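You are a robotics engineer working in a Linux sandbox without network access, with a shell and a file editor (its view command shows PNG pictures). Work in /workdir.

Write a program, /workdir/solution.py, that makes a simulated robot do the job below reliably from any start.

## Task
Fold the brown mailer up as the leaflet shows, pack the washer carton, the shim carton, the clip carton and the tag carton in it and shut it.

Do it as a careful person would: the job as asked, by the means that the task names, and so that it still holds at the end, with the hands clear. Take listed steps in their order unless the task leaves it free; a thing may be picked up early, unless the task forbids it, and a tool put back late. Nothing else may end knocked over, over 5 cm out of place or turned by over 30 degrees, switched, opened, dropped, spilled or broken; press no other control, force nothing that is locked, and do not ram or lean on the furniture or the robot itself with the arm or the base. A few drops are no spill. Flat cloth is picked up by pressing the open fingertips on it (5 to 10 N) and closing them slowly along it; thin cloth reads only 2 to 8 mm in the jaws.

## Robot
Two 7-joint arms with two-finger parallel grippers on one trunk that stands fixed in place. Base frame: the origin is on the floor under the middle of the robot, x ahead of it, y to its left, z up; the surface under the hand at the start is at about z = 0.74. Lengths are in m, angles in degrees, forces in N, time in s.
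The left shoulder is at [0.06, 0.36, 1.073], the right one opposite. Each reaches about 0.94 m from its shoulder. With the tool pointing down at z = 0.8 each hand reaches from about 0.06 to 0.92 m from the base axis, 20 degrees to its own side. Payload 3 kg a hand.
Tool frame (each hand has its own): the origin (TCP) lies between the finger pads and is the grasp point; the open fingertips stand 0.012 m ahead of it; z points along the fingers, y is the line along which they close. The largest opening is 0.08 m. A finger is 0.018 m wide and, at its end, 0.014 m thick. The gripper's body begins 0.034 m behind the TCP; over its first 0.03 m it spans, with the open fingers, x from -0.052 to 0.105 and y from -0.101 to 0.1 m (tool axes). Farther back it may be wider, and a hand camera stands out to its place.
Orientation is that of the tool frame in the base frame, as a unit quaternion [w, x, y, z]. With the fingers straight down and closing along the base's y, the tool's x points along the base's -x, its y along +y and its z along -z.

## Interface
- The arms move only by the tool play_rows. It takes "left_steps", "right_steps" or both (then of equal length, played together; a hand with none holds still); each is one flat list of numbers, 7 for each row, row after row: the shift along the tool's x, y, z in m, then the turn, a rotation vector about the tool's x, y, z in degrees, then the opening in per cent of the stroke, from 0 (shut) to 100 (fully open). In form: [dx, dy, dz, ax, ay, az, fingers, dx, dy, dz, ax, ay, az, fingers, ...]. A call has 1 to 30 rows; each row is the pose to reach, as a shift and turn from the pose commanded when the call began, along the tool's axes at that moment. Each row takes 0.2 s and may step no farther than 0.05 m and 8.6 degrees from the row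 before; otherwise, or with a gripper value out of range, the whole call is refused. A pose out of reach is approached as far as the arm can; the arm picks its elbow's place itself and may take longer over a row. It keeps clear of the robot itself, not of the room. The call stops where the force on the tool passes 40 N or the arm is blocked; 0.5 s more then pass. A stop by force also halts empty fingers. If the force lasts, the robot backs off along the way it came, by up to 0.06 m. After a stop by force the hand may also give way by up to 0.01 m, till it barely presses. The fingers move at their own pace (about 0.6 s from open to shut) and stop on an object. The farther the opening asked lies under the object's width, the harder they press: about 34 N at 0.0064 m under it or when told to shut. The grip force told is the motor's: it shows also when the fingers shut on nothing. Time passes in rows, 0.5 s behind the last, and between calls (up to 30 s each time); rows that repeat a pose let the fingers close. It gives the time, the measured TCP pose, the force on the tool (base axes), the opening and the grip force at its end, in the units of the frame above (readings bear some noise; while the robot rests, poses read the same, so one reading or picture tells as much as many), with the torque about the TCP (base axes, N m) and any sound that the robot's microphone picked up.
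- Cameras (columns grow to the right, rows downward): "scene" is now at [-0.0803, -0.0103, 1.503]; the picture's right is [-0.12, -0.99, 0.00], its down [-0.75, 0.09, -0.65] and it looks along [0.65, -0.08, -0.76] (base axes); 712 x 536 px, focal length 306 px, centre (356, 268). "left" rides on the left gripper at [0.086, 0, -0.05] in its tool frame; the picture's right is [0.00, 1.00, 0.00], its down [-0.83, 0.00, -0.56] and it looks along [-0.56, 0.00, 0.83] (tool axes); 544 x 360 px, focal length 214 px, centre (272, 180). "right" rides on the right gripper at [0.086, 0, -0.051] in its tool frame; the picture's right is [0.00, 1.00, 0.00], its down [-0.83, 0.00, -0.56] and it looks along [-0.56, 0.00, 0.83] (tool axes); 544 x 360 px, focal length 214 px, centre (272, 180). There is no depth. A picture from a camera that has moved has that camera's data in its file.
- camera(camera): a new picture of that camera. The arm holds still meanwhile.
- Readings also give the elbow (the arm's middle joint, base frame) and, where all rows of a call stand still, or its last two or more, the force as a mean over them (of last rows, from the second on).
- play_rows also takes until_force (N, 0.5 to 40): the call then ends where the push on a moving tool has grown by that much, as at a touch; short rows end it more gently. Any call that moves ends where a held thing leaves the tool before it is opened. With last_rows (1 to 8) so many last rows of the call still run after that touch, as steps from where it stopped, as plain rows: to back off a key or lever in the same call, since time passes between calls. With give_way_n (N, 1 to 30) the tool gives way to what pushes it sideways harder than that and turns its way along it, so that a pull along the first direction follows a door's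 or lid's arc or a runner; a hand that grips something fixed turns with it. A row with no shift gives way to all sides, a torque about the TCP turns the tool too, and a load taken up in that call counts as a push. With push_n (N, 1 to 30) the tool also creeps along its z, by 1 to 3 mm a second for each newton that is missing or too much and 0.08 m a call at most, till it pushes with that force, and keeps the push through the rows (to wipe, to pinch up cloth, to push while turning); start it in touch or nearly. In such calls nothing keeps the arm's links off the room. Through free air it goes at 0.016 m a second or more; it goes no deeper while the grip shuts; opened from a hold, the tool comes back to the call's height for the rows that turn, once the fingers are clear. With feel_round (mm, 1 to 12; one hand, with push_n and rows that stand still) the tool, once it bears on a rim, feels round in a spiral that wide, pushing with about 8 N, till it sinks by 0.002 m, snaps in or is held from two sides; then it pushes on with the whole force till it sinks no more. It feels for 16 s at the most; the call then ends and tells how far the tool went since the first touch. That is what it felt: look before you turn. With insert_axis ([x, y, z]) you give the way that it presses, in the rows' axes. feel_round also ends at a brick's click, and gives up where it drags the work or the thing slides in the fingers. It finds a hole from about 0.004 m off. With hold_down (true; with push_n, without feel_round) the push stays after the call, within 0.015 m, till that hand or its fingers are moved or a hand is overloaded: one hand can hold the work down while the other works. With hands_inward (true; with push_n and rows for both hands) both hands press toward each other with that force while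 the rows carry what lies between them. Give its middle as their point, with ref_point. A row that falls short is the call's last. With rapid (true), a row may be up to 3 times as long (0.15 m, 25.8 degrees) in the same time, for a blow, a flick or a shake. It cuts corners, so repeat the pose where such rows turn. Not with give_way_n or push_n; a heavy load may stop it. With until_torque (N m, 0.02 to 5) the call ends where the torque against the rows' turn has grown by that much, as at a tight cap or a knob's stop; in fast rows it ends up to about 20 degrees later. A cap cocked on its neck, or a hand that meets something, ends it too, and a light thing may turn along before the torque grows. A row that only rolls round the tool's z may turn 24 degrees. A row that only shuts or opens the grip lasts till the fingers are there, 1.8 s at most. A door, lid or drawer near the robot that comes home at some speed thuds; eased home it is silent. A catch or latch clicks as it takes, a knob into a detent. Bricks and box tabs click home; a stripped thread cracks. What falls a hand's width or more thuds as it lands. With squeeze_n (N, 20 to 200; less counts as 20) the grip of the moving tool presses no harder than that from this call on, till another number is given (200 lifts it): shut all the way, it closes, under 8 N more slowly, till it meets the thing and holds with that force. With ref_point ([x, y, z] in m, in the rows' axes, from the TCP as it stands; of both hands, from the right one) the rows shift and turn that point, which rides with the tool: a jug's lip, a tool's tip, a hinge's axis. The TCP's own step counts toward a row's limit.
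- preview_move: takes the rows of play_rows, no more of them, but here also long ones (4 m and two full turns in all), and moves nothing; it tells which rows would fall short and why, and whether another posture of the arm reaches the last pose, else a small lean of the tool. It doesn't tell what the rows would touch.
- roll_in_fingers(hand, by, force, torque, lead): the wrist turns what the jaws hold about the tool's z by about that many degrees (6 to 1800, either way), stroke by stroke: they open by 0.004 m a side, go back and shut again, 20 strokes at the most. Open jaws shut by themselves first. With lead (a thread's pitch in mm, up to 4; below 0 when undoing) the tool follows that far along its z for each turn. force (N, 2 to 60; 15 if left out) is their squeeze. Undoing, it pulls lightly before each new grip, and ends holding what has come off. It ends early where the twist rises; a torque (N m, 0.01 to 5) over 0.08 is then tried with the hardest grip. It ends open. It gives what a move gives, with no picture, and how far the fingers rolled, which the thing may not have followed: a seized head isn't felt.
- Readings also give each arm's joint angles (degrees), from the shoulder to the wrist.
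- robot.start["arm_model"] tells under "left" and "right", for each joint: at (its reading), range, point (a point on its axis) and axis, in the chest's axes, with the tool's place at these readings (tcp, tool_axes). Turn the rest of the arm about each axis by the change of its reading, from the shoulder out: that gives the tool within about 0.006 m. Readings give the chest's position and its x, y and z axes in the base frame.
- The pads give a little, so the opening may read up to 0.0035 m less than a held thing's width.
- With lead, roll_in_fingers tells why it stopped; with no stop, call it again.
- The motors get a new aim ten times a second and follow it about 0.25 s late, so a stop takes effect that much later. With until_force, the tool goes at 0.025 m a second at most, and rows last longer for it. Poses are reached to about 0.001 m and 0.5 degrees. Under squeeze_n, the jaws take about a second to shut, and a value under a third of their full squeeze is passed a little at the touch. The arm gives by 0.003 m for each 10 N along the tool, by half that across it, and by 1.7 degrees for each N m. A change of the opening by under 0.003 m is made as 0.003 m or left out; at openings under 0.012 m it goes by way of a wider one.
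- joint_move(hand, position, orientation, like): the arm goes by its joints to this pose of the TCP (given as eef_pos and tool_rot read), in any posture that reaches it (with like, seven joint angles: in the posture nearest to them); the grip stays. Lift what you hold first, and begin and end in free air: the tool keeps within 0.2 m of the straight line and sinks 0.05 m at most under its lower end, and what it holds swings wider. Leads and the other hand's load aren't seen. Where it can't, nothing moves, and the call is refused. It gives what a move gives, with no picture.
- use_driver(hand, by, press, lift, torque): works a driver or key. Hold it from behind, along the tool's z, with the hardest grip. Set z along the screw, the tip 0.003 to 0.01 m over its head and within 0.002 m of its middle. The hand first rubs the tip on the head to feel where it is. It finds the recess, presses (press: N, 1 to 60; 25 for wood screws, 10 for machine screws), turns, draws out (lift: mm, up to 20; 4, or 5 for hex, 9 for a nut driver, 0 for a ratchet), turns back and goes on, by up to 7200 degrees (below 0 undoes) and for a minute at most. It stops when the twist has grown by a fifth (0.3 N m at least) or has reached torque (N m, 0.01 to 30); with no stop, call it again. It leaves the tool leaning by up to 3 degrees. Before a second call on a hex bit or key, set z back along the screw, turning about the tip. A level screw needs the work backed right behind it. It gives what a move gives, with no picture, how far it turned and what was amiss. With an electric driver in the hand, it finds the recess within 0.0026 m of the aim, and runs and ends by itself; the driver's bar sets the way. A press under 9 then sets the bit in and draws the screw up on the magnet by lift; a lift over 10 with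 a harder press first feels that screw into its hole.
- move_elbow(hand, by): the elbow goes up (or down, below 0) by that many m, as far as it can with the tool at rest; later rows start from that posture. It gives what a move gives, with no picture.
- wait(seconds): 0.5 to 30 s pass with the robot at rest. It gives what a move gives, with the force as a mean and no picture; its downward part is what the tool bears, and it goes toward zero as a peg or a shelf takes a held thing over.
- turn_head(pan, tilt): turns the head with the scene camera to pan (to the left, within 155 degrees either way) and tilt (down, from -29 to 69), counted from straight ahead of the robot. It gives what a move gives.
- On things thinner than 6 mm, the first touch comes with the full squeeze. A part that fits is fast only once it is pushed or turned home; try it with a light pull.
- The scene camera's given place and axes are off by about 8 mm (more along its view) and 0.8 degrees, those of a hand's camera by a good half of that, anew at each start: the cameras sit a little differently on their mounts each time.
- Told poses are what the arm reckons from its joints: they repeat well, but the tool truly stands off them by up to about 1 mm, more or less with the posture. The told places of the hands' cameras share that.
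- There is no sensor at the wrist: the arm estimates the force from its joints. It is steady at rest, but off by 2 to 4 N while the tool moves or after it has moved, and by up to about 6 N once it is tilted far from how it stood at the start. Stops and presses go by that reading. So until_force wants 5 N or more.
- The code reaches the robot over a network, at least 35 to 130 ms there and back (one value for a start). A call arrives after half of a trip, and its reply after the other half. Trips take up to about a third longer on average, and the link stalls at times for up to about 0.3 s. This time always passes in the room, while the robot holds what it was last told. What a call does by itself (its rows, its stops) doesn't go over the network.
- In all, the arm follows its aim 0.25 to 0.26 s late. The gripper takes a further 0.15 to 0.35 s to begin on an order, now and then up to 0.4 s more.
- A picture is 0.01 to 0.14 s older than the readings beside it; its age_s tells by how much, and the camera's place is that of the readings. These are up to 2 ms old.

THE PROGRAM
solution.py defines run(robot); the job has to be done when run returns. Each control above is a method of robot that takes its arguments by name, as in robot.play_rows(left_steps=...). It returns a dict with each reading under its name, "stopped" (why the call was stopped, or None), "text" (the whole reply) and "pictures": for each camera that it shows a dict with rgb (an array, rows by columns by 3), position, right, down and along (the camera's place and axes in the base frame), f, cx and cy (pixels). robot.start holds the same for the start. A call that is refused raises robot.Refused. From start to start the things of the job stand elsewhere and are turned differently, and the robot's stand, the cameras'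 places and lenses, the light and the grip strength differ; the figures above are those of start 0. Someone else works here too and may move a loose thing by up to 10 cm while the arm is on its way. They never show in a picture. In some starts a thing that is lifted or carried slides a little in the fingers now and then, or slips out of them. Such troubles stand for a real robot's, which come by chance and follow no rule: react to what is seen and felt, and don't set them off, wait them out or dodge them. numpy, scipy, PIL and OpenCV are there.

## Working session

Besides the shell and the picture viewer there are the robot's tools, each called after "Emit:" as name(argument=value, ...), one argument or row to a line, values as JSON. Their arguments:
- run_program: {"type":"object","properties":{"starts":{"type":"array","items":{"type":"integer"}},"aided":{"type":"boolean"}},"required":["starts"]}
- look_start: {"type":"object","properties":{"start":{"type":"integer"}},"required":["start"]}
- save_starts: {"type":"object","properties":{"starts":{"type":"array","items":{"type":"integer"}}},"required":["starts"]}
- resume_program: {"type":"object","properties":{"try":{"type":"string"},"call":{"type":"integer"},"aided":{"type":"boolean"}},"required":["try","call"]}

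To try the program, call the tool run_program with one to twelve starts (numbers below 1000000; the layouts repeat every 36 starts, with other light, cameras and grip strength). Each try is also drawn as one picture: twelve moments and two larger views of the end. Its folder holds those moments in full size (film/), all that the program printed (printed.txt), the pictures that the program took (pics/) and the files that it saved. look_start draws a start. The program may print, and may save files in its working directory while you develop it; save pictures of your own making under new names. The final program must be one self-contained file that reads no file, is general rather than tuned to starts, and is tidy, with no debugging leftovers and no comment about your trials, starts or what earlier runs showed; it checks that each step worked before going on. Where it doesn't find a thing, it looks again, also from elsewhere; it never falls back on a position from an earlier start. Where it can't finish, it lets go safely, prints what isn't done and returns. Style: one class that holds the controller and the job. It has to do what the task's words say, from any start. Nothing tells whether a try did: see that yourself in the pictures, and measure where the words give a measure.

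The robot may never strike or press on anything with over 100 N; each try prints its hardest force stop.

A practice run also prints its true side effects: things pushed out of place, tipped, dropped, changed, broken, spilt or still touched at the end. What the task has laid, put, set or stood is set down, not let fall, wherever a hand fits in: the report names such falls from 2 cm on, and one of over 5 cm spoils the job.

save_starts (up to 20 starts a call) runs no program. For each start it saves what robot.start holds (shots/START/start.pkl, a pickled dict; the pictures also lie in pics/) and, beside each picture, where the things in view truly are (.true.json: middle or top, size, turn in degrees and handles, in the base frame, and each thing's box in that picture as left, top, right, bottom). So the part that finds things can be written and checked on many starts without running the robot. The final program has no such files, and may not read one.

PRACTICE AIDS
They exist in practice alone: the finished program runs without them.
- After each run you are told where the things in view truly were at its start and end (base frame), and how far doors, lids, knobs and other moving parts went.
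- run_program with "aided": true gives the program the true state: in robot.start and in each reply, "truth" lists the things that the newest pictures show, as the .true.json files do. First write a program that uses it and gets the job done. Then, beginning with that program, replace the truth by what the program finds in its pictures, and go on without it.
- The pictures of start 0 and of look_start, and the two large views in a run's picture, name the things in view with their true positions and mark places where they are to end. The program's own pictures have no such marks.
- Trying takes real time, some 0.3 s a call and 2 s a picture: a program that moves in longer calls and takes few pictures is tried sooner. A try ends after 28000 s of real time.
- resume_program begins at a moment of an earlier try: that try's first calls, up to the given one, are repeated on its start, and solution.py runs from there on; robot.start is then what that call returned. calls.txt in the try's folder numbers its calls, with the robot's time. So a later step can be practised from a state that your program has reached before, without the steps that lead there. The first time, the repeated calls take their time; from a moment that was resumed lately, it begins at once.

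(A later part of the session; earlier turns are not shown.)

View /workdir/m2.png

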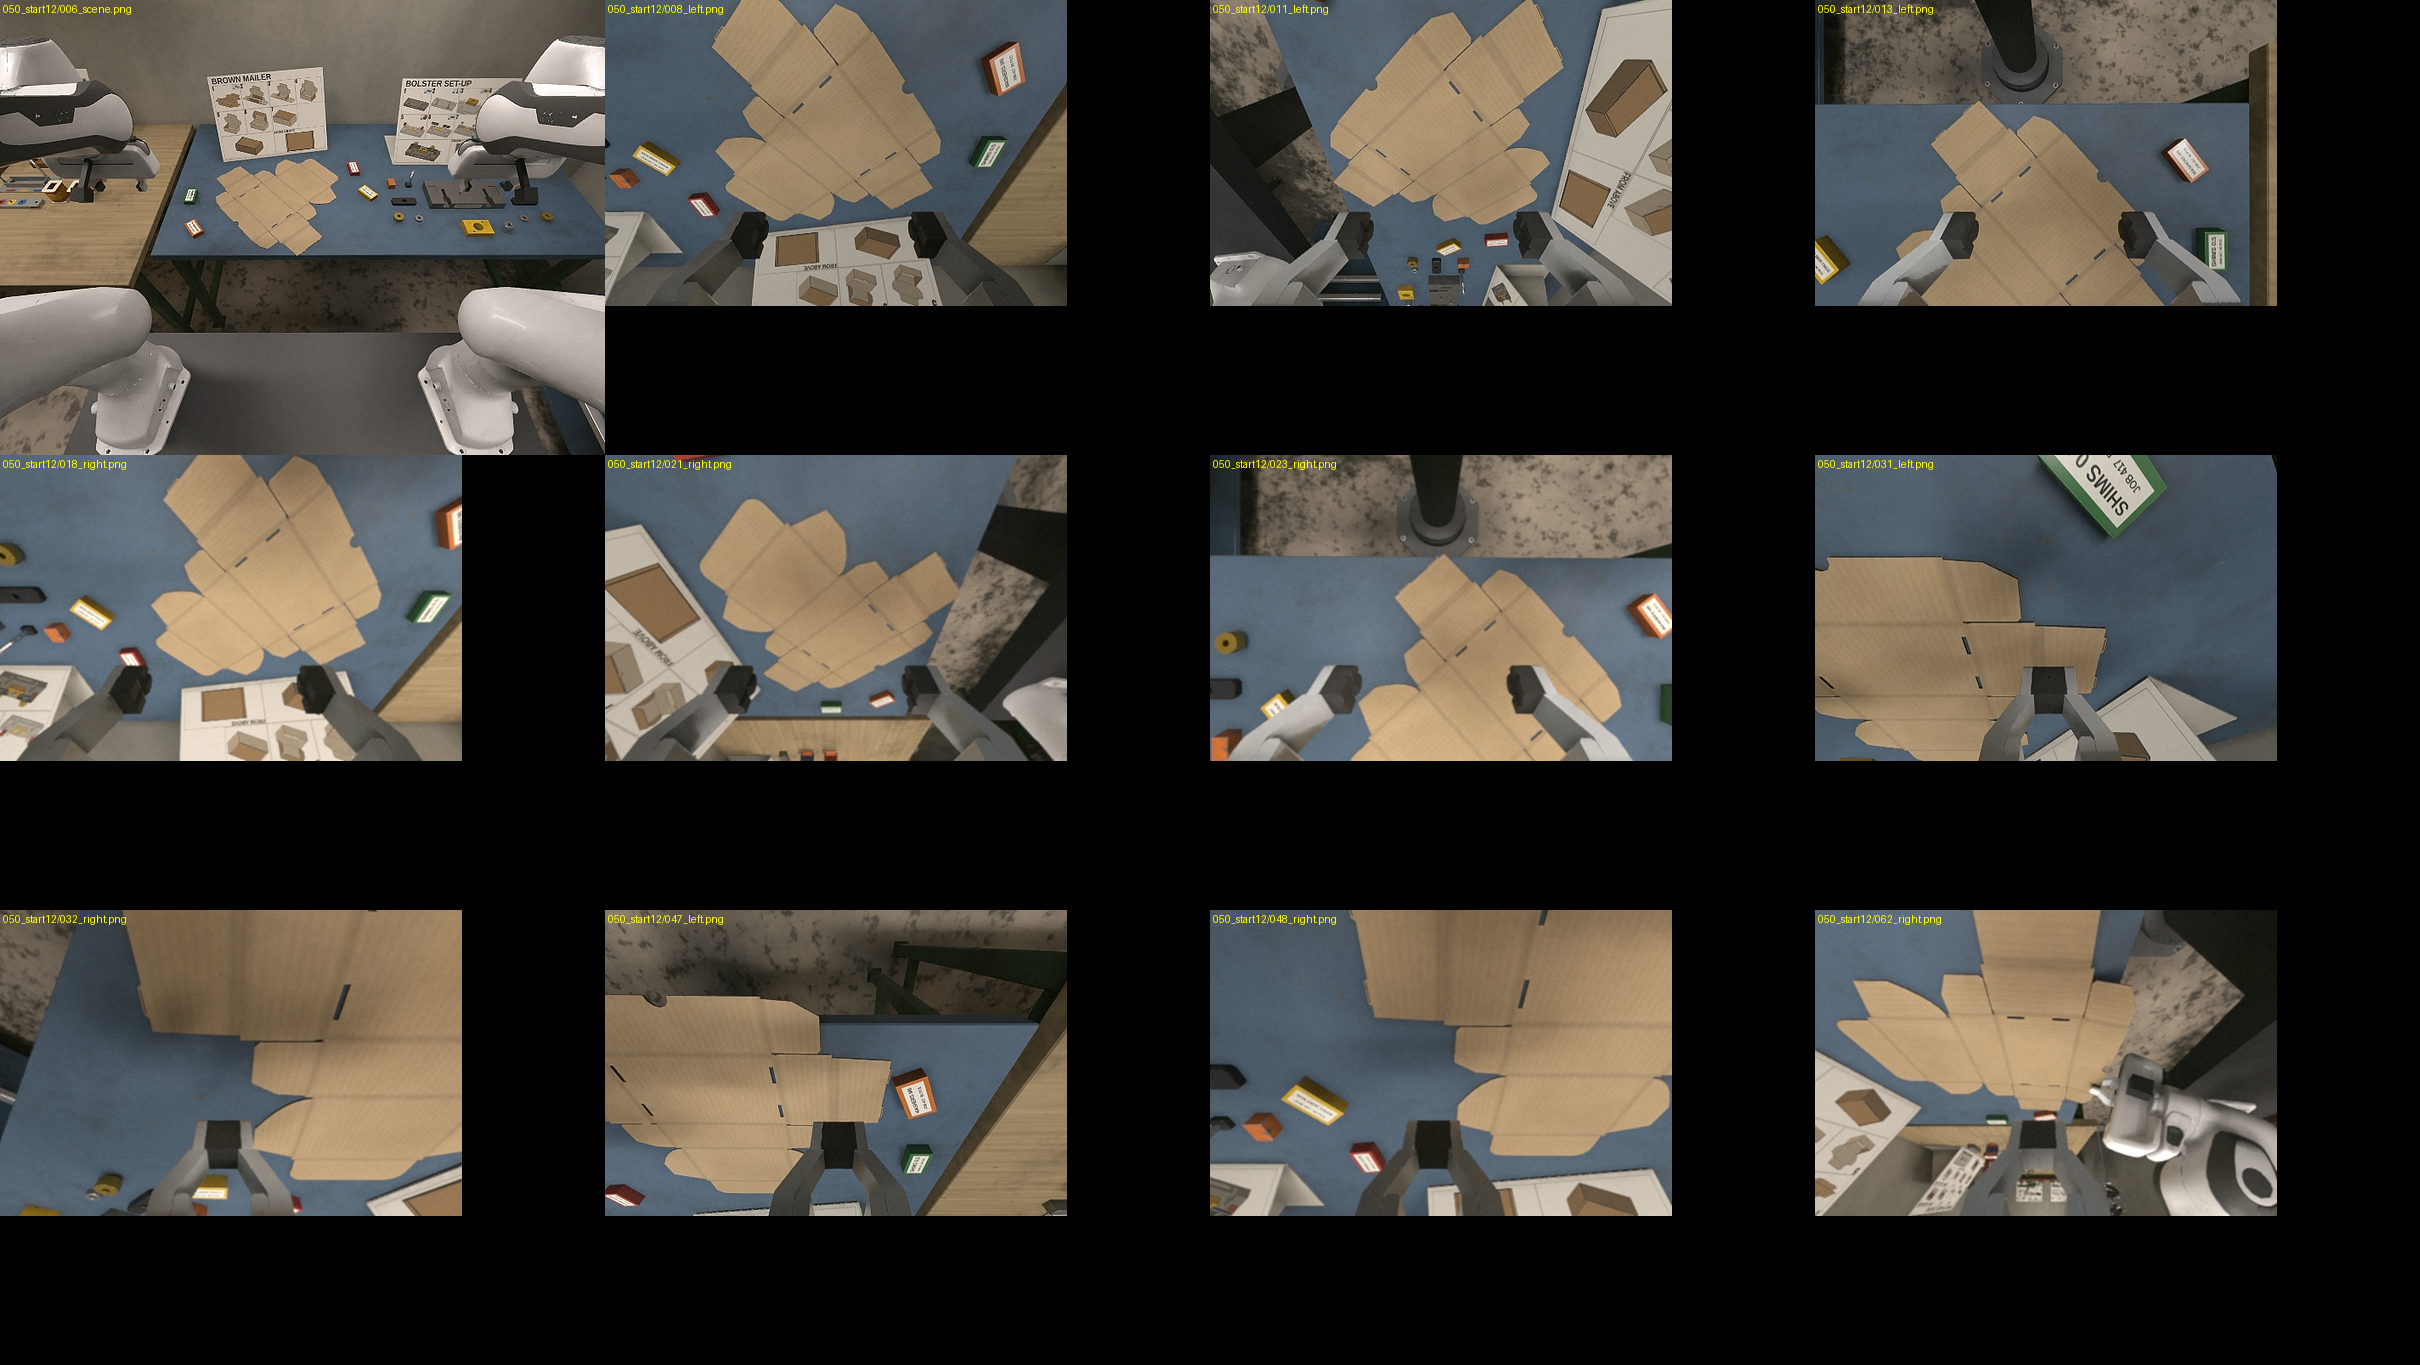

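```bash
cd /workdir && ls && wc src/* && cat mk.sh lg.sh
```

```text
dump.py
e1.py
e10.py
e11.py
e12.py
e13.py
e14.py
e15.py
e16.py
e17.py
e18.py
e19.py
e2.py
e20.py
e21.py
e22.py
e23.py
e24.py
e25.py
e26.py
e27.py
e28.py
e29.py
e3.py
e30.py
e31.py
e32.py
e4.py
e5.py
e6.py
e7.py
e8.py
e9.py
kin.py
lay.png
lay.py
lg.sh
lib0.py
m1.png
m2.png
mk.sh
mont.py
pics
runs
shots
solution.py
src
st1.py
st2.py
st3.py
start0
t1.py
t2.py
t3.py
t4.py
t5.py
t6.py
t7.py
vis.py
# notes
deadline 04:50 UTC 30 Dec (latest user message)
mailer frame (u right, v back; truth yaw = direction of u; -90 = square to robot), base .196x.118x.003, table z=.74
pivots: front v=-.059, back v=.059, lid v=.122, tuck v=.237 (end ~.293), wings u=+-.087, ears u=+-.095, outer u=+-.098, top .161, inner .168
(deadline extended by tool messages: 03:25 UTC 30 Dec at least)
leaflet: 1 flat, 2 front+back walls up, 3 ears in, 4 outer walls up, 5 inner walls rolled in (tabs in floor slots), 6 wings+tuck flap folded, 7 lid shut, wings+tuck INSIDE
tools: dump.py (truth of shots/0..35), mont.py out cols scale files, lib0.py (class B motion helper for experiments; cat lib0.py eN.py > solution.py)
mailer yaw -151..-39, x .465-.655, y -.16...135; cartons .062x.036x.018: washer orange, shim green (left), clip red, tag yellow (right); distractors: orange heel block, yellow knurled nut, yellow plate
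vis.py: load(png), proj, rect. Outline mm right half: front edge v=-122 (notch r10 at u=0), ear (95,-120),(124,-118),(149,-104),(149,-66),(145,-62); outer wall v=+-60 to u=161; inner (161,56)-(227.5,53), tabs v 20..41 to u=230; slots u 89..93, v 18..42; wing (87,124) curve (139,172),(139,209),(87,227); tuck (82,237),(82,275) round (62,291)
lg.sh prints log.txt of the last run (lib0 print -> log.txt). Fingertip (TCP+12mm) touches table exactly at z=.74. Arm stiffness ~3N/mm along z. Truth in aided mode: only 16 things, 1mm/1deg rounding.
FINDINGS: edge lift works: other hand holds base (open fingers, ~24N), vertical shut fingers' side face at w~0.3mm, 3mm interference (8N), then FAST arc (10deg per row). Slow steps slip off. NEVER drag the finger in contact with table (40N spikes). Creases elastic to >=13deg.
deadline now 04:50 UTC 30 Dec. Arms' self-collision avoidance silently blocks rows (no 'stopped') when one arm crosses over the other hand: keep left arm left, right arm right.
   86   426  2650 src/a_head.py
    5    16    81 src/b_model.py
  133   663  6125 src/c_motion.py
  215  1368 11430 src/f_fold.py
   17    61  1429 src/x1.py
   39   162  2338 src/z_dev.py
  495  2696 24053 total
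cd /workdir/src; cat [a-w]_*.py z_dev.py $1.py > ../solution.py; python3 -c "import ast;ast.parse(open('/workdir/solution.py').read())"
# lg.sh [width] [n runs]
for D in $(ls -d /workdir/runs/* | tail -${2:-1}); do echo "== $(basename $D) $(tail -1 $D/calls.txt)"; cat $D/log.txt 2>/dev/null | cut -c1-${1:-220}; tail -5 $D/printed.txt; done
```

```bash
cd /workdir && cat src/a_head.py src/b_model.py src/c_motion.py
```

```text
"""Folds a roll-end mailer from its flat blank, packs four cartons in it and shuts it.

Lengths are in mm and angles in degrees. The mailer's frame has its origin on the table under
the middle of the floor panel, u to the right, v toward the lid and w up. A side is +1 for the
right hand and the right half of the mailer, -1 for the left.
"""
from collections import namedtuple

import cv2
import numpy as np
from scipy.optimize import least_squares, minimize
from scipy.spatial.transform import Rotation

Pose = namedtuple("Pose", "p R gap")

LEFT, RIGHT = -1, 1
HAND = {LEFT: "left", RIGHT: "right"}
X, Y, Z = np.eye(3)
TABLE = 740.0
STROKE = 80.0
TIP = np.array([0.0, 0.0, 12.0])
TCP = np.zeros(3)

# The mailer: half the card's thickness, half the floor's depth, wall height, lid length.
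SKIN, FLOOR, WALL, LID = 1.5, 59.0, 63.0, 115.0
CARTON = np.array([62.0, 36.0, 18.0])

# Joint angles that choose the arm's posture for each kind of work; both arms read alike.
POSTURE = {
    "rest": [-3, -22, 5, 152, 2, 48, 2],
    "down": [25, 15, 4, 125, 0, 45, 28],
    "across": [35, 20, 4, 125, 0, 40, -52],
    "fork": [45, 28, 5, 142, -118, 42, 75],
    "flank": [2, 25, 2, 125, 85, 70, 22],
    "flap": [5, 32, 2, 115, 80, 68, 45],
    "wall": [35, 17, 6, 149, -6, 15, -43],
    "clamp": [23, 19, 4, 140, 88, 34, -145],
}


class Setback(Exception):
    """A step did not go as planned."""


def unit(vector):
    return np.asarray(vector, float) / np.linalg.norm(vector)


def cos_sin(angle):
    return np.cos(np.radians(angle)), np.sin(np.radians(angle))


def ray(angle):
    """The direction in the mailer's v-w plane that is raised from +v by this angle."""
    return np.array([0.0, *cos_sin(angle)])


def turn(axis, angle):
    return Rotation.from_rotvec(np.radians(angle) * np.asarray(axis, float)).as_matrix()


def wrap(angle, period=360.0):
    return (angle + period / 2) % period - period / 2


def frame(z, x):
    """The tool axes with this z and with x as near to the given one as can be."""
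    z = unit(z)
    x = unit(x - z * np.dot(x, z))
    return np.column_stack([x, np.cross(z, x), z])


def inward(side, tilt):
    """The direction that points down and, by the tilt, toward the mailer's middle from a side."""
    c, s = cos_sin(tilt)
    return np.array([-side * s, 0.0, -c])


def shifted(pose, by=TCP, gap=None):
    return Pose(pose.p + by, pose.R, pose.gap if gap is None else gap)


def on_lid(lean, u, along, inside=0.0):
    """A point given along and under the lid of the erected box, the lid at this angle from +v."""
    return np.array([u, FLOOR, WALL + SKIN]) + along * ray(lean) + inside * ray(lean + 90)


def part(name, side):
    return name + ("+" if side > 0 else "-")

PANELS = {}

class MailerJob:
    def __init__(self, robot):
        self.robot = robot
        self.reading = robot.start
        self.sounds = ""
        self.goal = {side: self.measured(side) for side in HAND}
        self.origin, self.yaw = np.array([0.0, 0.0, TABLE]), -90.0
        self.fold = dict.fromkeys(PANELS, 0.0)
        self.hold = None
        self.edge = self.bench = None
        self.mount = {name: np.zeros(6) for name in ("scene", "left", "right")}
        self.tint = {}
        self.cartons = {}
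        self.packed = []

    # ------------------------------------------------------------------ moving

    def measured(self, side):
        hand = HAND[side]
        w, x, y, z = self.reading[hand + "_tool_rot"]
        return Pose(1000 * np.array(self.reading[hand + "_eef_pos"]),
                    Rotation.from_quat([x, y, z, w]).as_matrix(),
                    min(STROKE, 1000 * self.reading[hand + "_gripper_width"]))

    def force(self, side):
        return np.array(self.reading[HAND[side] + "_wrist_force"])

    def take(self, reply):
        self.reading = reply
        self.sounds += str(reply.get("heard") or "")
        return reply

    def wait(self, seconds):
        self.take(self.robot.wait(seconds=seconds))

    def adopt(self, sides):
        """After a stop the robot counts its rows from where the hands stand."""
        for side in sides:
            self.goal[side] = shifted(self.measured(side), gap=self.goal[side].gap)

    def rows(self, ways, step, twist):
        """Cuts the hands' ways into rows that bring them to their way points together."""
        rows = []
        last = {side: self.goal[side] for side in ways}
        for i in range(max(map(len, ways.values()))):
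            aim = {side: way[min(i, len(way) - 1)] for side, way in ways.items()}
            spin = {side: Rotation.from_matrix(last[side].R.T @ aim[side].R).as_rotvec(degrees=True)
                    for side in ways}
            need = max(max(np.linalg.norm(aim[side].p - last[side].p) / step,
                           np.linalg.norm(spin[side]) / twist) for side in ways)
            count = max(1, int(np.ceil(need - 1e-6)))
            for part in np.arange(1, count + 1) / count:
                rows.append({side: Pose(last[side].p + part * (aim[side].p - last[side].p),
                                        last[side].R @ turn(spin[side], part), aim[side].gap)
                             for side in ways})
            last = aim
        return rows

    def move(self, ways, step=30, twist=8, dwell=0, carrying=False, **options):
        """Moves each hand through its poses. Tells whether a touch (until_force) ended the move."""
        ways = {side: way if isinstance(way, list) else [way] for side, way in ways.items()}
        rows = self.rows(ways, step, twist)
        rows += rows[-1:] * dwell
        while rows:
            batch, rows = rows[:30], rows[30:]
            steps = {}
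            for side in ways:
                p, R, _ = self.goal[side]
                steps[HAND[side] + "_steps"] = [float(value) for row in batch for value in (
                    *R.T @ (row[side].p - p) / 1000,
                    *Rotation.from_matrix(R.T @ row[side].R).as_rotvec(degrees=True),
                    np.clip(100 * row[side].gap / STROKE, 0, 100))]
            reply = self.take(self.robot.play_rows(**steps, **options))
            self.goal.update(batch[-1])
            why = str(reply["stopped"] or "")
            short = [key for key in reply if "out of reach" in key]
            if not why and not short:
                continue
            self.adopt(HAND if "limit" in why else ways)
            if "held thing" in why and not carrying:
                at = next(int(key.split()[3]) for key in reply if key.startswith("stopped in row"))
                rest = batch[at - 1:] + rows
                rows = self.rows({side: [row[side] for row in rest] for side in ways}, 50, 8.5)
            elif "until_force" in options and why and "limit" not in why:
                return True
            else:
                raise Setback(why or f"{short[0]}: {reply[short[0]]}")
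        return False

    def jaws(self, side, gap, **options):
        """Opens or shuts one hand where it stands and tells the opening reached."""
        self.move({side: shifted(self.goal[side], gap=gap)}, dwell=5, **options)
        return self.measured(side).gap

    def swing(self, side, pose, posture):
        """Takes a hand through free air to a pose, with the arm in the named posture."""
        x, y, z, w = Rotation.from_matrix(pose.R).as_quat()
        try:
            reply = self.take(self.robot.joint_move(
                hand=HAND[side], position=[float(c) for c in pose.p / 1000],
                orientation=[float(c) for c in (w, x, y, z)], like=POSTURE[posture]))
        except self.robot.Refused as refusal:
            raise Setback(f"the {HAND[side]} arm cannot swing there: {refusal}") from None
        self.adopt([side])
        if reply["stopped"]:
            raise Setback(str(reply["stopped"]))

    def rest(self, *sides):
        """Lifts the hands and parks them to the sides, out of the head camera's view."""
        for side in sides or HAND:
            here = self.goal[side]
            parked = Pose(np.array([380.0, -side * 400.0, TABLE + 310]), frame(-Z, -X), here.gap)
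            if np.linalg.norm(here.p - parked.p) < 5:
                continue
            if here.p[2] < TABLE + 230:
                self.move({side: shifted(here, (TABLE + 235 - here.p[2]) * Z)}, step=40)
            self.swing(side, parked, "rest")

    # ------------------------------------------------------------------ the mailer's frame

    @property
    def axes(self):
        return turn(Z, self.yaw)

    def local(self, point):
        return (point - self.origin) @ self.axes

    def at(self, uvw, z, x, gap, point=TIP):
        """The hand pose that puts a point of the tool at uvw, all given in the mailer's frame."""
        R = self.axes @ frame(z, x)
        return Pose(self.origin + self.axes @ np.asarray(uvw, float) - R @ point, R, gap)
```

```bash
cd /workdir && cat src/f_fold.py src/z_dev.py src/x1.py
```

```text
    # ------------------------------------------------------------------ bringing the blank to the edge

    def corner_grip(self, side, back, clear, height):
        """Shut fingers standing in the inner corner between a side panel and an ear."""
        return self.at((side * (163.5 + clear), back * (69.5 + clear), height), -Z, -Y, 0)

    def slide_blank(self, origin, yaw):
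        """Cages the flat blank by two opposite inner corners and slides it over the table."""
        lean = 1 if wrap(self.yaw + 90) + wrap(yaw + 90) < 0 else -1

        def both(clear, heights):
            return {side: self.corner_grip(side, side * lean, clear, heights[side]) for side in HAND}

        for side, pose in both(9, dict.fromkeys(HAND, 200)).items():
            self.swing(side, pose, "down")
        self.move(both(9, dict.fromkeys(HAND, 70)))
        self.confirm_blank()
        self.move(both(9, dict.fromkeys(HAND, 24)))
        heights = {}
        for side, pose in both(9, dict.fromkeys(HAND, -2.5)).items():
            self.move({side: pose}, step=3, dwell=2, until_force=9)
            heights[side] = self.measured(side).p[2] - TIP[2] - TABLE + 0.7
            self.move({side: self.corner_grip(side, side * lean, 9, heights[side])}, dwell=1)
            if heights[side] > 2.5:
                raise Setback("a finger landed on something beside the blank")
        self.move(both(0, heights), step=2, dwell=1)
        start, start_yaw = self.origin, self.yaw
        ways = {side: [] for side in HAND}
        for part in np.linspace(0, 1, 13)[1:]:
            self.origin = start + part * (origin - start)
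            self.yaw = start_yaw + part * wrap(yaw - start_yaw)
            for side, pose in both(0, heights).items():
                ways[side].append(pose)
        self.move(ways, step=7, twist=2.5, dwell=1)
        self.move(both(6, heights), step=3)
        self.move(both(6, dict.fromkeys(HAND, 110)))

    # ------------------------------------------------------------------ front wall

    def front_grip(self, angle, lift=0.0, gap=0.0, hold=None):
        """A hand pinching the front wall from its free edge, the wall standing at this angle."""
        side, u, d = hold or self.hold
        return self.at(np.array([u, -FLOOR, SKIN + lift]) + d * ray(180 - angle),
                       ray(-angle), side * X, gap, TCP)

    def front_fork(self, angle, slant, depth, gap, over):
        """Open jaws slanted over the free edge of the front wall, which stands at this angle."""
        edge = np.array([-60, -FLOOR, SKIN]) + WALL * ray(180 - angle) - SKIN * ray(90 - angle)
        tip = edge + (gap / 2 - over) * ray(90 - slant) + depth * ray(-slant)
        return self.at(tip, ray(-slant), -X, gap)

    def raise_front(self):
        """Takes the overhanging front wall with the left hand and folds it up."""
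        ready = self.front_fork(0, 44, -28, 45, -20)
        self.swing(LEFT, shifted(ready, 130 * Z), "fork")
        self.move({LEFT: ready})
        self.hold = (LEFT, -60.0, 54.0)
        self.move({LEFT: [self.front_fork(0, 48, 4, 45, 6), self.front_fork(0, 48, 21, 45, 4),
                          self.front_fork(3, 24, 21, 45, 3)]}, step=15, twist=5)
        self.move({LEFT: self.front_fork(10, 24, 21, 20, 3)}, step=10)
        self.move({LEFT: [self.front_fork(18, 24, 21, 10, 1), self.front_grip(24)]}, step=5, dwell=4)
        self.check_pinch(LEFT, "front wall")

    def check_pinch(self, side, what, least=1.2, most=5.0):
        if not least < self.measured(side).gap < most:
            raise Setback(f"the {what} is not in the {HAND[side]} hand")

    def turn_front(self, start, end, **options):
        angles = np.linspace(start, end, int(abs(end - start) // 12) + 2)[1:]
        self.move({self.hold[0]: [self.front_grip(angle) for angle in angles]}, twist=6, **options)
        self.fold["front"] = end

    def carry_to(self, x):
        """Slides the mailer by its held front wall to this distance from the robot."""
        self.origin, self.yaw = np.array([x, self.bench, TABLE]), -90.0
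        self.move({self.hold[0]: self.front_grip(self.fold["front"])}, step=15, twist=5, dwell=1)

    # ------------------------------------------------------------------ back wall

    def wing_grip(self, floor, back, lid, gap, u=112.0):
        """The right hand at the flat right wing; the angles are those of the panels to the table."""
        spot = np.array([u, -FLOOR, SKIN]) + 2 * FLOOR * ray(floor) + WALL * ray(back) + 42 * ray(lid)
        c, s = cos_sin(20)
        return self.at(spot, -c * X - s * ray(lid), ray(lid), gap, TCP)

    def raise_back(self):
        """Tips the blank over the table's edge to get hold of a wing, then folds the back wall by it."""
        overhang, tilt = 45.0, 32.0

        def tipped(pose, angle):
            c, s = cos_sin(angle)
            return shifted(pose, self.axes @ np.array([0, overhang * (1 - c), -overhang * s]))

        self.swing(RIGHT, shifted(self.wing_grip(tilt, tilt, tilt, 64, u=215), 110 * Z), "flap")
        self.turn_front(self.fold["front"], 80)
        self.carry_to(self.edge + FLOOR - overhang)
        self.move({LEFT: [tipped(self.front_grip(80), angle) for angle in (10, 20, tilt)],
                   RIGHT: tipped(self.wing_grip(tilt, tilt, tilt, 64, u=190), tilt)}, dwell=1)
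        self.move({RIGHT: tipped(self.wing_grip(tilt, tilt, tilt, 64), tilt)}, step=20)
        self.jaws(RIGHT, 0)
        self.check_pinch(RIGHT, "lid wing")
        stages = ((15, 40, 40), (0, 60, 60), (0, 90, 85), (0, 110, 85), (0, 128, 85))
        self.move({LEFT: [tipped(self.front_grip(76), stage[0]) for stage in stages],
                   RIGHT: [tipped(self.wing_grip(*stage, 0), stage[0]) for stage in stages]},
                  step=8, twist=4)
        self.fold["front"] = 76
        self.crease_back(160)

    def crease_back(self, depth):
        """Presses the back wall far over by the held wing, so that it springs back to upright."""
        self.move({LEFT: self.front_grip(66), RIGHT: self.wing_grip(0, 136, 85, 0)}, step=4, twist=4)
        self.fold["front"] = 66
        asked = 136.0
        for _ in range(40):
            _, v, w = self.local(self.measured(RIGHT).p) - 42 * ray(85)
            if np.degrees(np.arctan2(w - SKIN, v - FLOOR)) >= depth:
                break
            push = self.force(RIGHT)[2]
            if push < 24:
                asked = min(depth + 10, asked + (3 if push < 16 else 1.5))
            self.move({RIGHT: self.wing_grip(0, asked, 85, 0)}, step=2, dwell=2)
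        self.wait(6)
        self.move({RIGHT: [self.wing_grip(0, *angles, 0) for angles in ((135, 88), (115, 100), (104, 106))]},
                  step=10, twist=4, dwell=15)
        self.move({RIGHT: self.wing_grip(0, 93, 80, 0)}, step=10, twist=4, dwell=1)
        self.jaws(RIGHT, 48)
        self.move({RIGHT: self.wing_grip(0, 93, 80, 48, u=220)}, step=20)
        self.fold.update({"back": 90.0, "lid": -24.0, "back ear+": -40.0, "back ear-": -40.0})

    # ------------------------------------------------------------------ ears and side walls

    def flank(self, side, u, v, w, gap):
        """A hand reaching in from one side, nearly level, its jaws closing along v."""
        return self.at((side * u, v, w), inward(side, 72), Z, gap)

    def fold_ear(self, side, end):
        """Sweeps an ear in and squeezes it against its wall; end is +1 at the back, -1 in front."""
        def pose(u, inner, gap, w=40):
            return self.flank(side, u, end * (inner + gap / 2), w, gap)

        behind = 119 if end > 0 else 99
        self.move({side: [pose(180, behind, 50, 80), pose(165, behind, 50), pose(126, behind, 50)]})
        sweep = []
        for angle in (-30, 0, 25, 45, 60, 75, 90):
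            c, s = cos_sin(angle)
            inner = FLOOR - 42 * s + SKIN * c + 14
            gap = 50 if angle < 50 else max(62 - inner + (90 - angle) / 3, 20)
            sweep.append(pose(95 + 42 * c + SKIN * s + 2 * (angle > 0), inner, gap))
        self.move({side: sweep}, step=10)
        self.move({side: [pose(97, 31, 37), pose(70, 31, 37)]}, step=8, dwell=1)
        self.move({side: pose(70, 44, 17)}, step=3, dwell=3)
        self.wait(5)
        self.move({side: [pose(70, 31, 32), pose(125, 31, 32), pose(170, 31, 32, 70)]}, step=12)
        self.fold[part("back ear" if end > 0 else "front ear", side)] = 90.0

    def raise_side(self, side):
        """Lifts the mailer a little, hooks a finger under the side panel and bends it upright."""
        def hook(u, v, w):
            return self.at((side * u, v, w), inward(side, 50), Z, 60, np.array([9, 0, 12]))

        def arc(angle):
            c, s = cos_sin(angle)
            return hook(98 + 115 * c, -81 + angle / 6, 115 * s)

        self.move({-side: self.front_grip(90, lift=30), side: hook(255, -81, 60)}, step=20)
        self.move({side: [hook(245, -81, 17), hook(213, -81, 17)]}, step=15)
        self.move({-side: [self.front_grip(90, lift) for lift in (20, 0, 0)],
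                   side: [arc(angle) for angle in (15, 25, 35)]}, step=10)
        self.move({side: [arc(angle) for angle in (45, 55, 65, 75, 82, 88)]}, step=12, dwell=8)
        self.move({side: [arc(75), arc(60), hook(230, -67, 110)]})

    def roll_side(self, side):
        """Rolls the side panel over the ears and down inside until its tabs click into the floor."""
        def pose(u, w, tilt, gap):
            c, s = cos_sin(tilt)
            return self.at((side * (u + gap / 2 * c), 0, w - gap / 2 * s), inward(side, tilt), -Y, gap)

        def astride(w, gap, u=94.5):
            return self.at((side * u, 0, w), -Z, -Y, gap)

        self.move({side: [pose(235, 110, 20, 55), pose(215, 75, 20, 55)]})
        arc = [(112 + 112 * c, 112 * s) for c, s in map(cos_sin, (45, 60, 75, 90))]
        self.move({side: [pose(u, w, 20, 55) for u, w in arc]}, step=15)
        self.move({side: [pose(u, w, 20, 55) for u, w in ((92, 108), (72, 98), (57, 84), (49, 70))]}, step=12)
        self.sounds = ""
        self.move({side: [pose(55, 52, 10, 46), pose(62, 38, 3, 39), pose(64, 24, 0, 37), pose(74, 24, 0, 27)]},
                  step=6, dwell=2)
        self.move({side: astride(25, 0, 93)}, step=4, dwell=6)
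        self.note("roll shut", side)
        self.move({side: astride(25, 12)}, dwell=3)
        self.move({side: astride(13, 12)}, step=2, dwell=3)
        self.note("roll press", side)
        self.move({side: astride(24, 25)}, dwell=3)
        self.move({side: astride(110, 25)})
        self.fold.update({part(name, side): 90.0 for name in ("side", "rim", "lining")})

    def hand_over(self):
        """Passes the front wall from the left hand to the right."""
        new = (RIGHT, self.hold[1] + 128, 54.0)
        self.swing(RIGHT, self.front_grip(90, gap=32, hold=(RIGHT, 150, 190)), "wall")
        self.move({RIGHT: [self.front_grip(90, gap=32, hold=(RIGHT, new[1], 110)),
                           self.front_grip(90, gap=32, hold=new)]}, step=20)
        self.jaws(RIGHT, 0)
        self.check_pinch(RIGHT, "front wall")
        self.let_go_front()
        self.hold = new

    def let_go_front(self):
        side, u, _ = self.hold
        self.jaws(side, 10)
        self.jaws(side, 28)
        self.move({side: [self.front_grip(90, gap=28, hold=(side, u, 110)),
                          self.front_grip(90, gap=28, hold=(side, side * 170, 190))]}, step=25)
        self.hold = None


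import builtins, pickle
def log(*a):
    with open('log.txt','a') as f: builtins.print(*a,file=f)
def print(*a): log(*a)
def short(k): return ''.join(w[0] for w in k.split())
class Dev(MailerJob):
    def __init__(s,robot):
        s.T={}; s.data=[]; s.tag=''; super().__init__(robot); s.truth(robot.start)
    def truth(s,r):
        tr=r.get('truth') or []
        if isinstance(tr,dict): tr=tr.get('things',[])
        s.fresh={t['name'].replace('brown mailer ',''):t for t in tr} or getattr(s,'fresh',{}); s.T.update(s.fresh)
    def take(s,r):
        ex={k:v for k,v in r.items() if not (k.startswith(('left_','right_','chest','head')) or 'allow a turn' in k or k in ('t','text','stopped','truth','pictures','arm_model','taken','stops so far'))}
        if ex: log('   note %.0f:'%r['t'],str(ex).replace('out of reach, approached as far as the arm can','OOR')[:170])
        s.truth(r); return super().take(r)
    def snap(s,cam,tag=''):
        r=s.robot.camera(camera=cam); s.truth(r); p=dict(r['pictures'][cam]); rgb=p.pop('rgb')
        s.data.append(dict(cam=cam,tag=tag,pic=p,png=cv2.imencode('.png',rgb)[1],truth=dict(s.T),fresh=list(s.fresh),fold=dict(s.fold),origin=s.origin.copy(),yaw=s.yaw,mount=s.mount[cam].copy()))
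        return r['pictures'][cam]
    def save(s): pickle.dump(s.data,open('data.pkl','wb'))
    def true_pose(s):
        m=s.T['brown mailer']; return np.array([m['centre'][0]*1000,m['centre'][1]*1000,TABLE]),m['yaw']
    def note(s,tag,*sides):
        o=''
        for h in sides:
            p=s.measured(h); o+=f" {HAND[h][0]}:{np.round(s.local(p.p+p.R@TIP),1).tolist()} g{p.gap:.1f} F{np.round(s.force(h)@s.axes).astype(int).tolist()}"
        m=s.T.get('brown mailer')
        if m:
            a=' '.join(f"{short(k)}={v['now']:.0f}" for k,v in sorted(s.fresh.items()) if 'now' in v and abs(v['now'])>1.5)
            o+=f" | m{np.round(s.local(np.array(m['centre'])*1000)).astype(int).tolist()} {wrap(m['yaw']-s.yaw):.0f} t{m['tilt']} {a}"
        log(f"{s.reading['t']:.0f} {tag}{o}")
    def joints(s,h): log('    j',HAND[h],np.round(s.reading[HAND[h]+'_joint angles']).astype(int).tolist())
def run(robot):
    j=Dev(robot)
    try: main(j)
    except Setback as e: log('SETBACK',e); j.snap('scene','fail'); j.note('fail',LEFT,RIGHT); j.joints(LEFT); j.joints(RIGHT)
    finally: j.save()
def eye_pose(eye,z,x):
    R=frame(z,x); return Pose(np.array(eye,float)-R@np.array([86,0,-50.]),R,80)
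Dev.confirm_blank=lambda s:(s.snap('left','cage'),s.snap('right','cage'))
def main(j):
    j.rest(); j.take(j.robot.turn_head(pan=0,tilt=52)); j.move({h:shifted(j.goal[h],gap=80) for h in HAND},dwell=3); j.snap('scene','survey')
    j.origin,j.yaw=j.true_pose(); m=j.origin+j.axes@[0,85,0]
    for s in HAND:
        j.swing(s,eye_pose(m+[-210,-s*40,290],-Z,-X),'down'); j.snap(HAND[s],'A')
        j.swing(s,eye_pose(m+[-30,-s*220,290],-Z,-s*Y),'across'); j.snap(HAND[s],'B')
        n=j.T.get('knurled nut'); j.edge=round((n['centre'][0]-.138)*1000) if n else 400
        j.swing(s,eye_pose([j.edge+80,m[1]-s*60,TABLE+300],[-.56,0,-.83],-X),'down'); j.snap(HAND[s],'C'); j.rest(s)
    n=j.T['knurled nut']['centre']; j.edge=round((n[0]-.138)*1000); j.bench=max(0,n[1]*1000+410); log(j.edge,j.bench,j.origin,j.yaw)
    j.slide_blank(np.array([j.edge+90,j.bench,TABLE]),-90); j.snap('left','slid'); j.snap('right','slid'); j.note('slid',LEFT,RIGHT)
    j.rest()
    j.swing(RIGHT,eye_pose(j.origin+[0,-260,200],inward(1,20)[[1,0,2]]*[1,-1,1],-Y),'across')
    j.raise_front(); j.snap('right','front24'); j.note('pinch',LEFT); j.joints(LEFT)
    j.turn_front(24,126); j.wait(8); j.snap('right','front126'); j.note('over',LEFT); j.turn_front(126,80); j.jaws(LEFT,50); j.wait(2); j.snap('right','frontrest'); j.note('rest',LEFT)
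```

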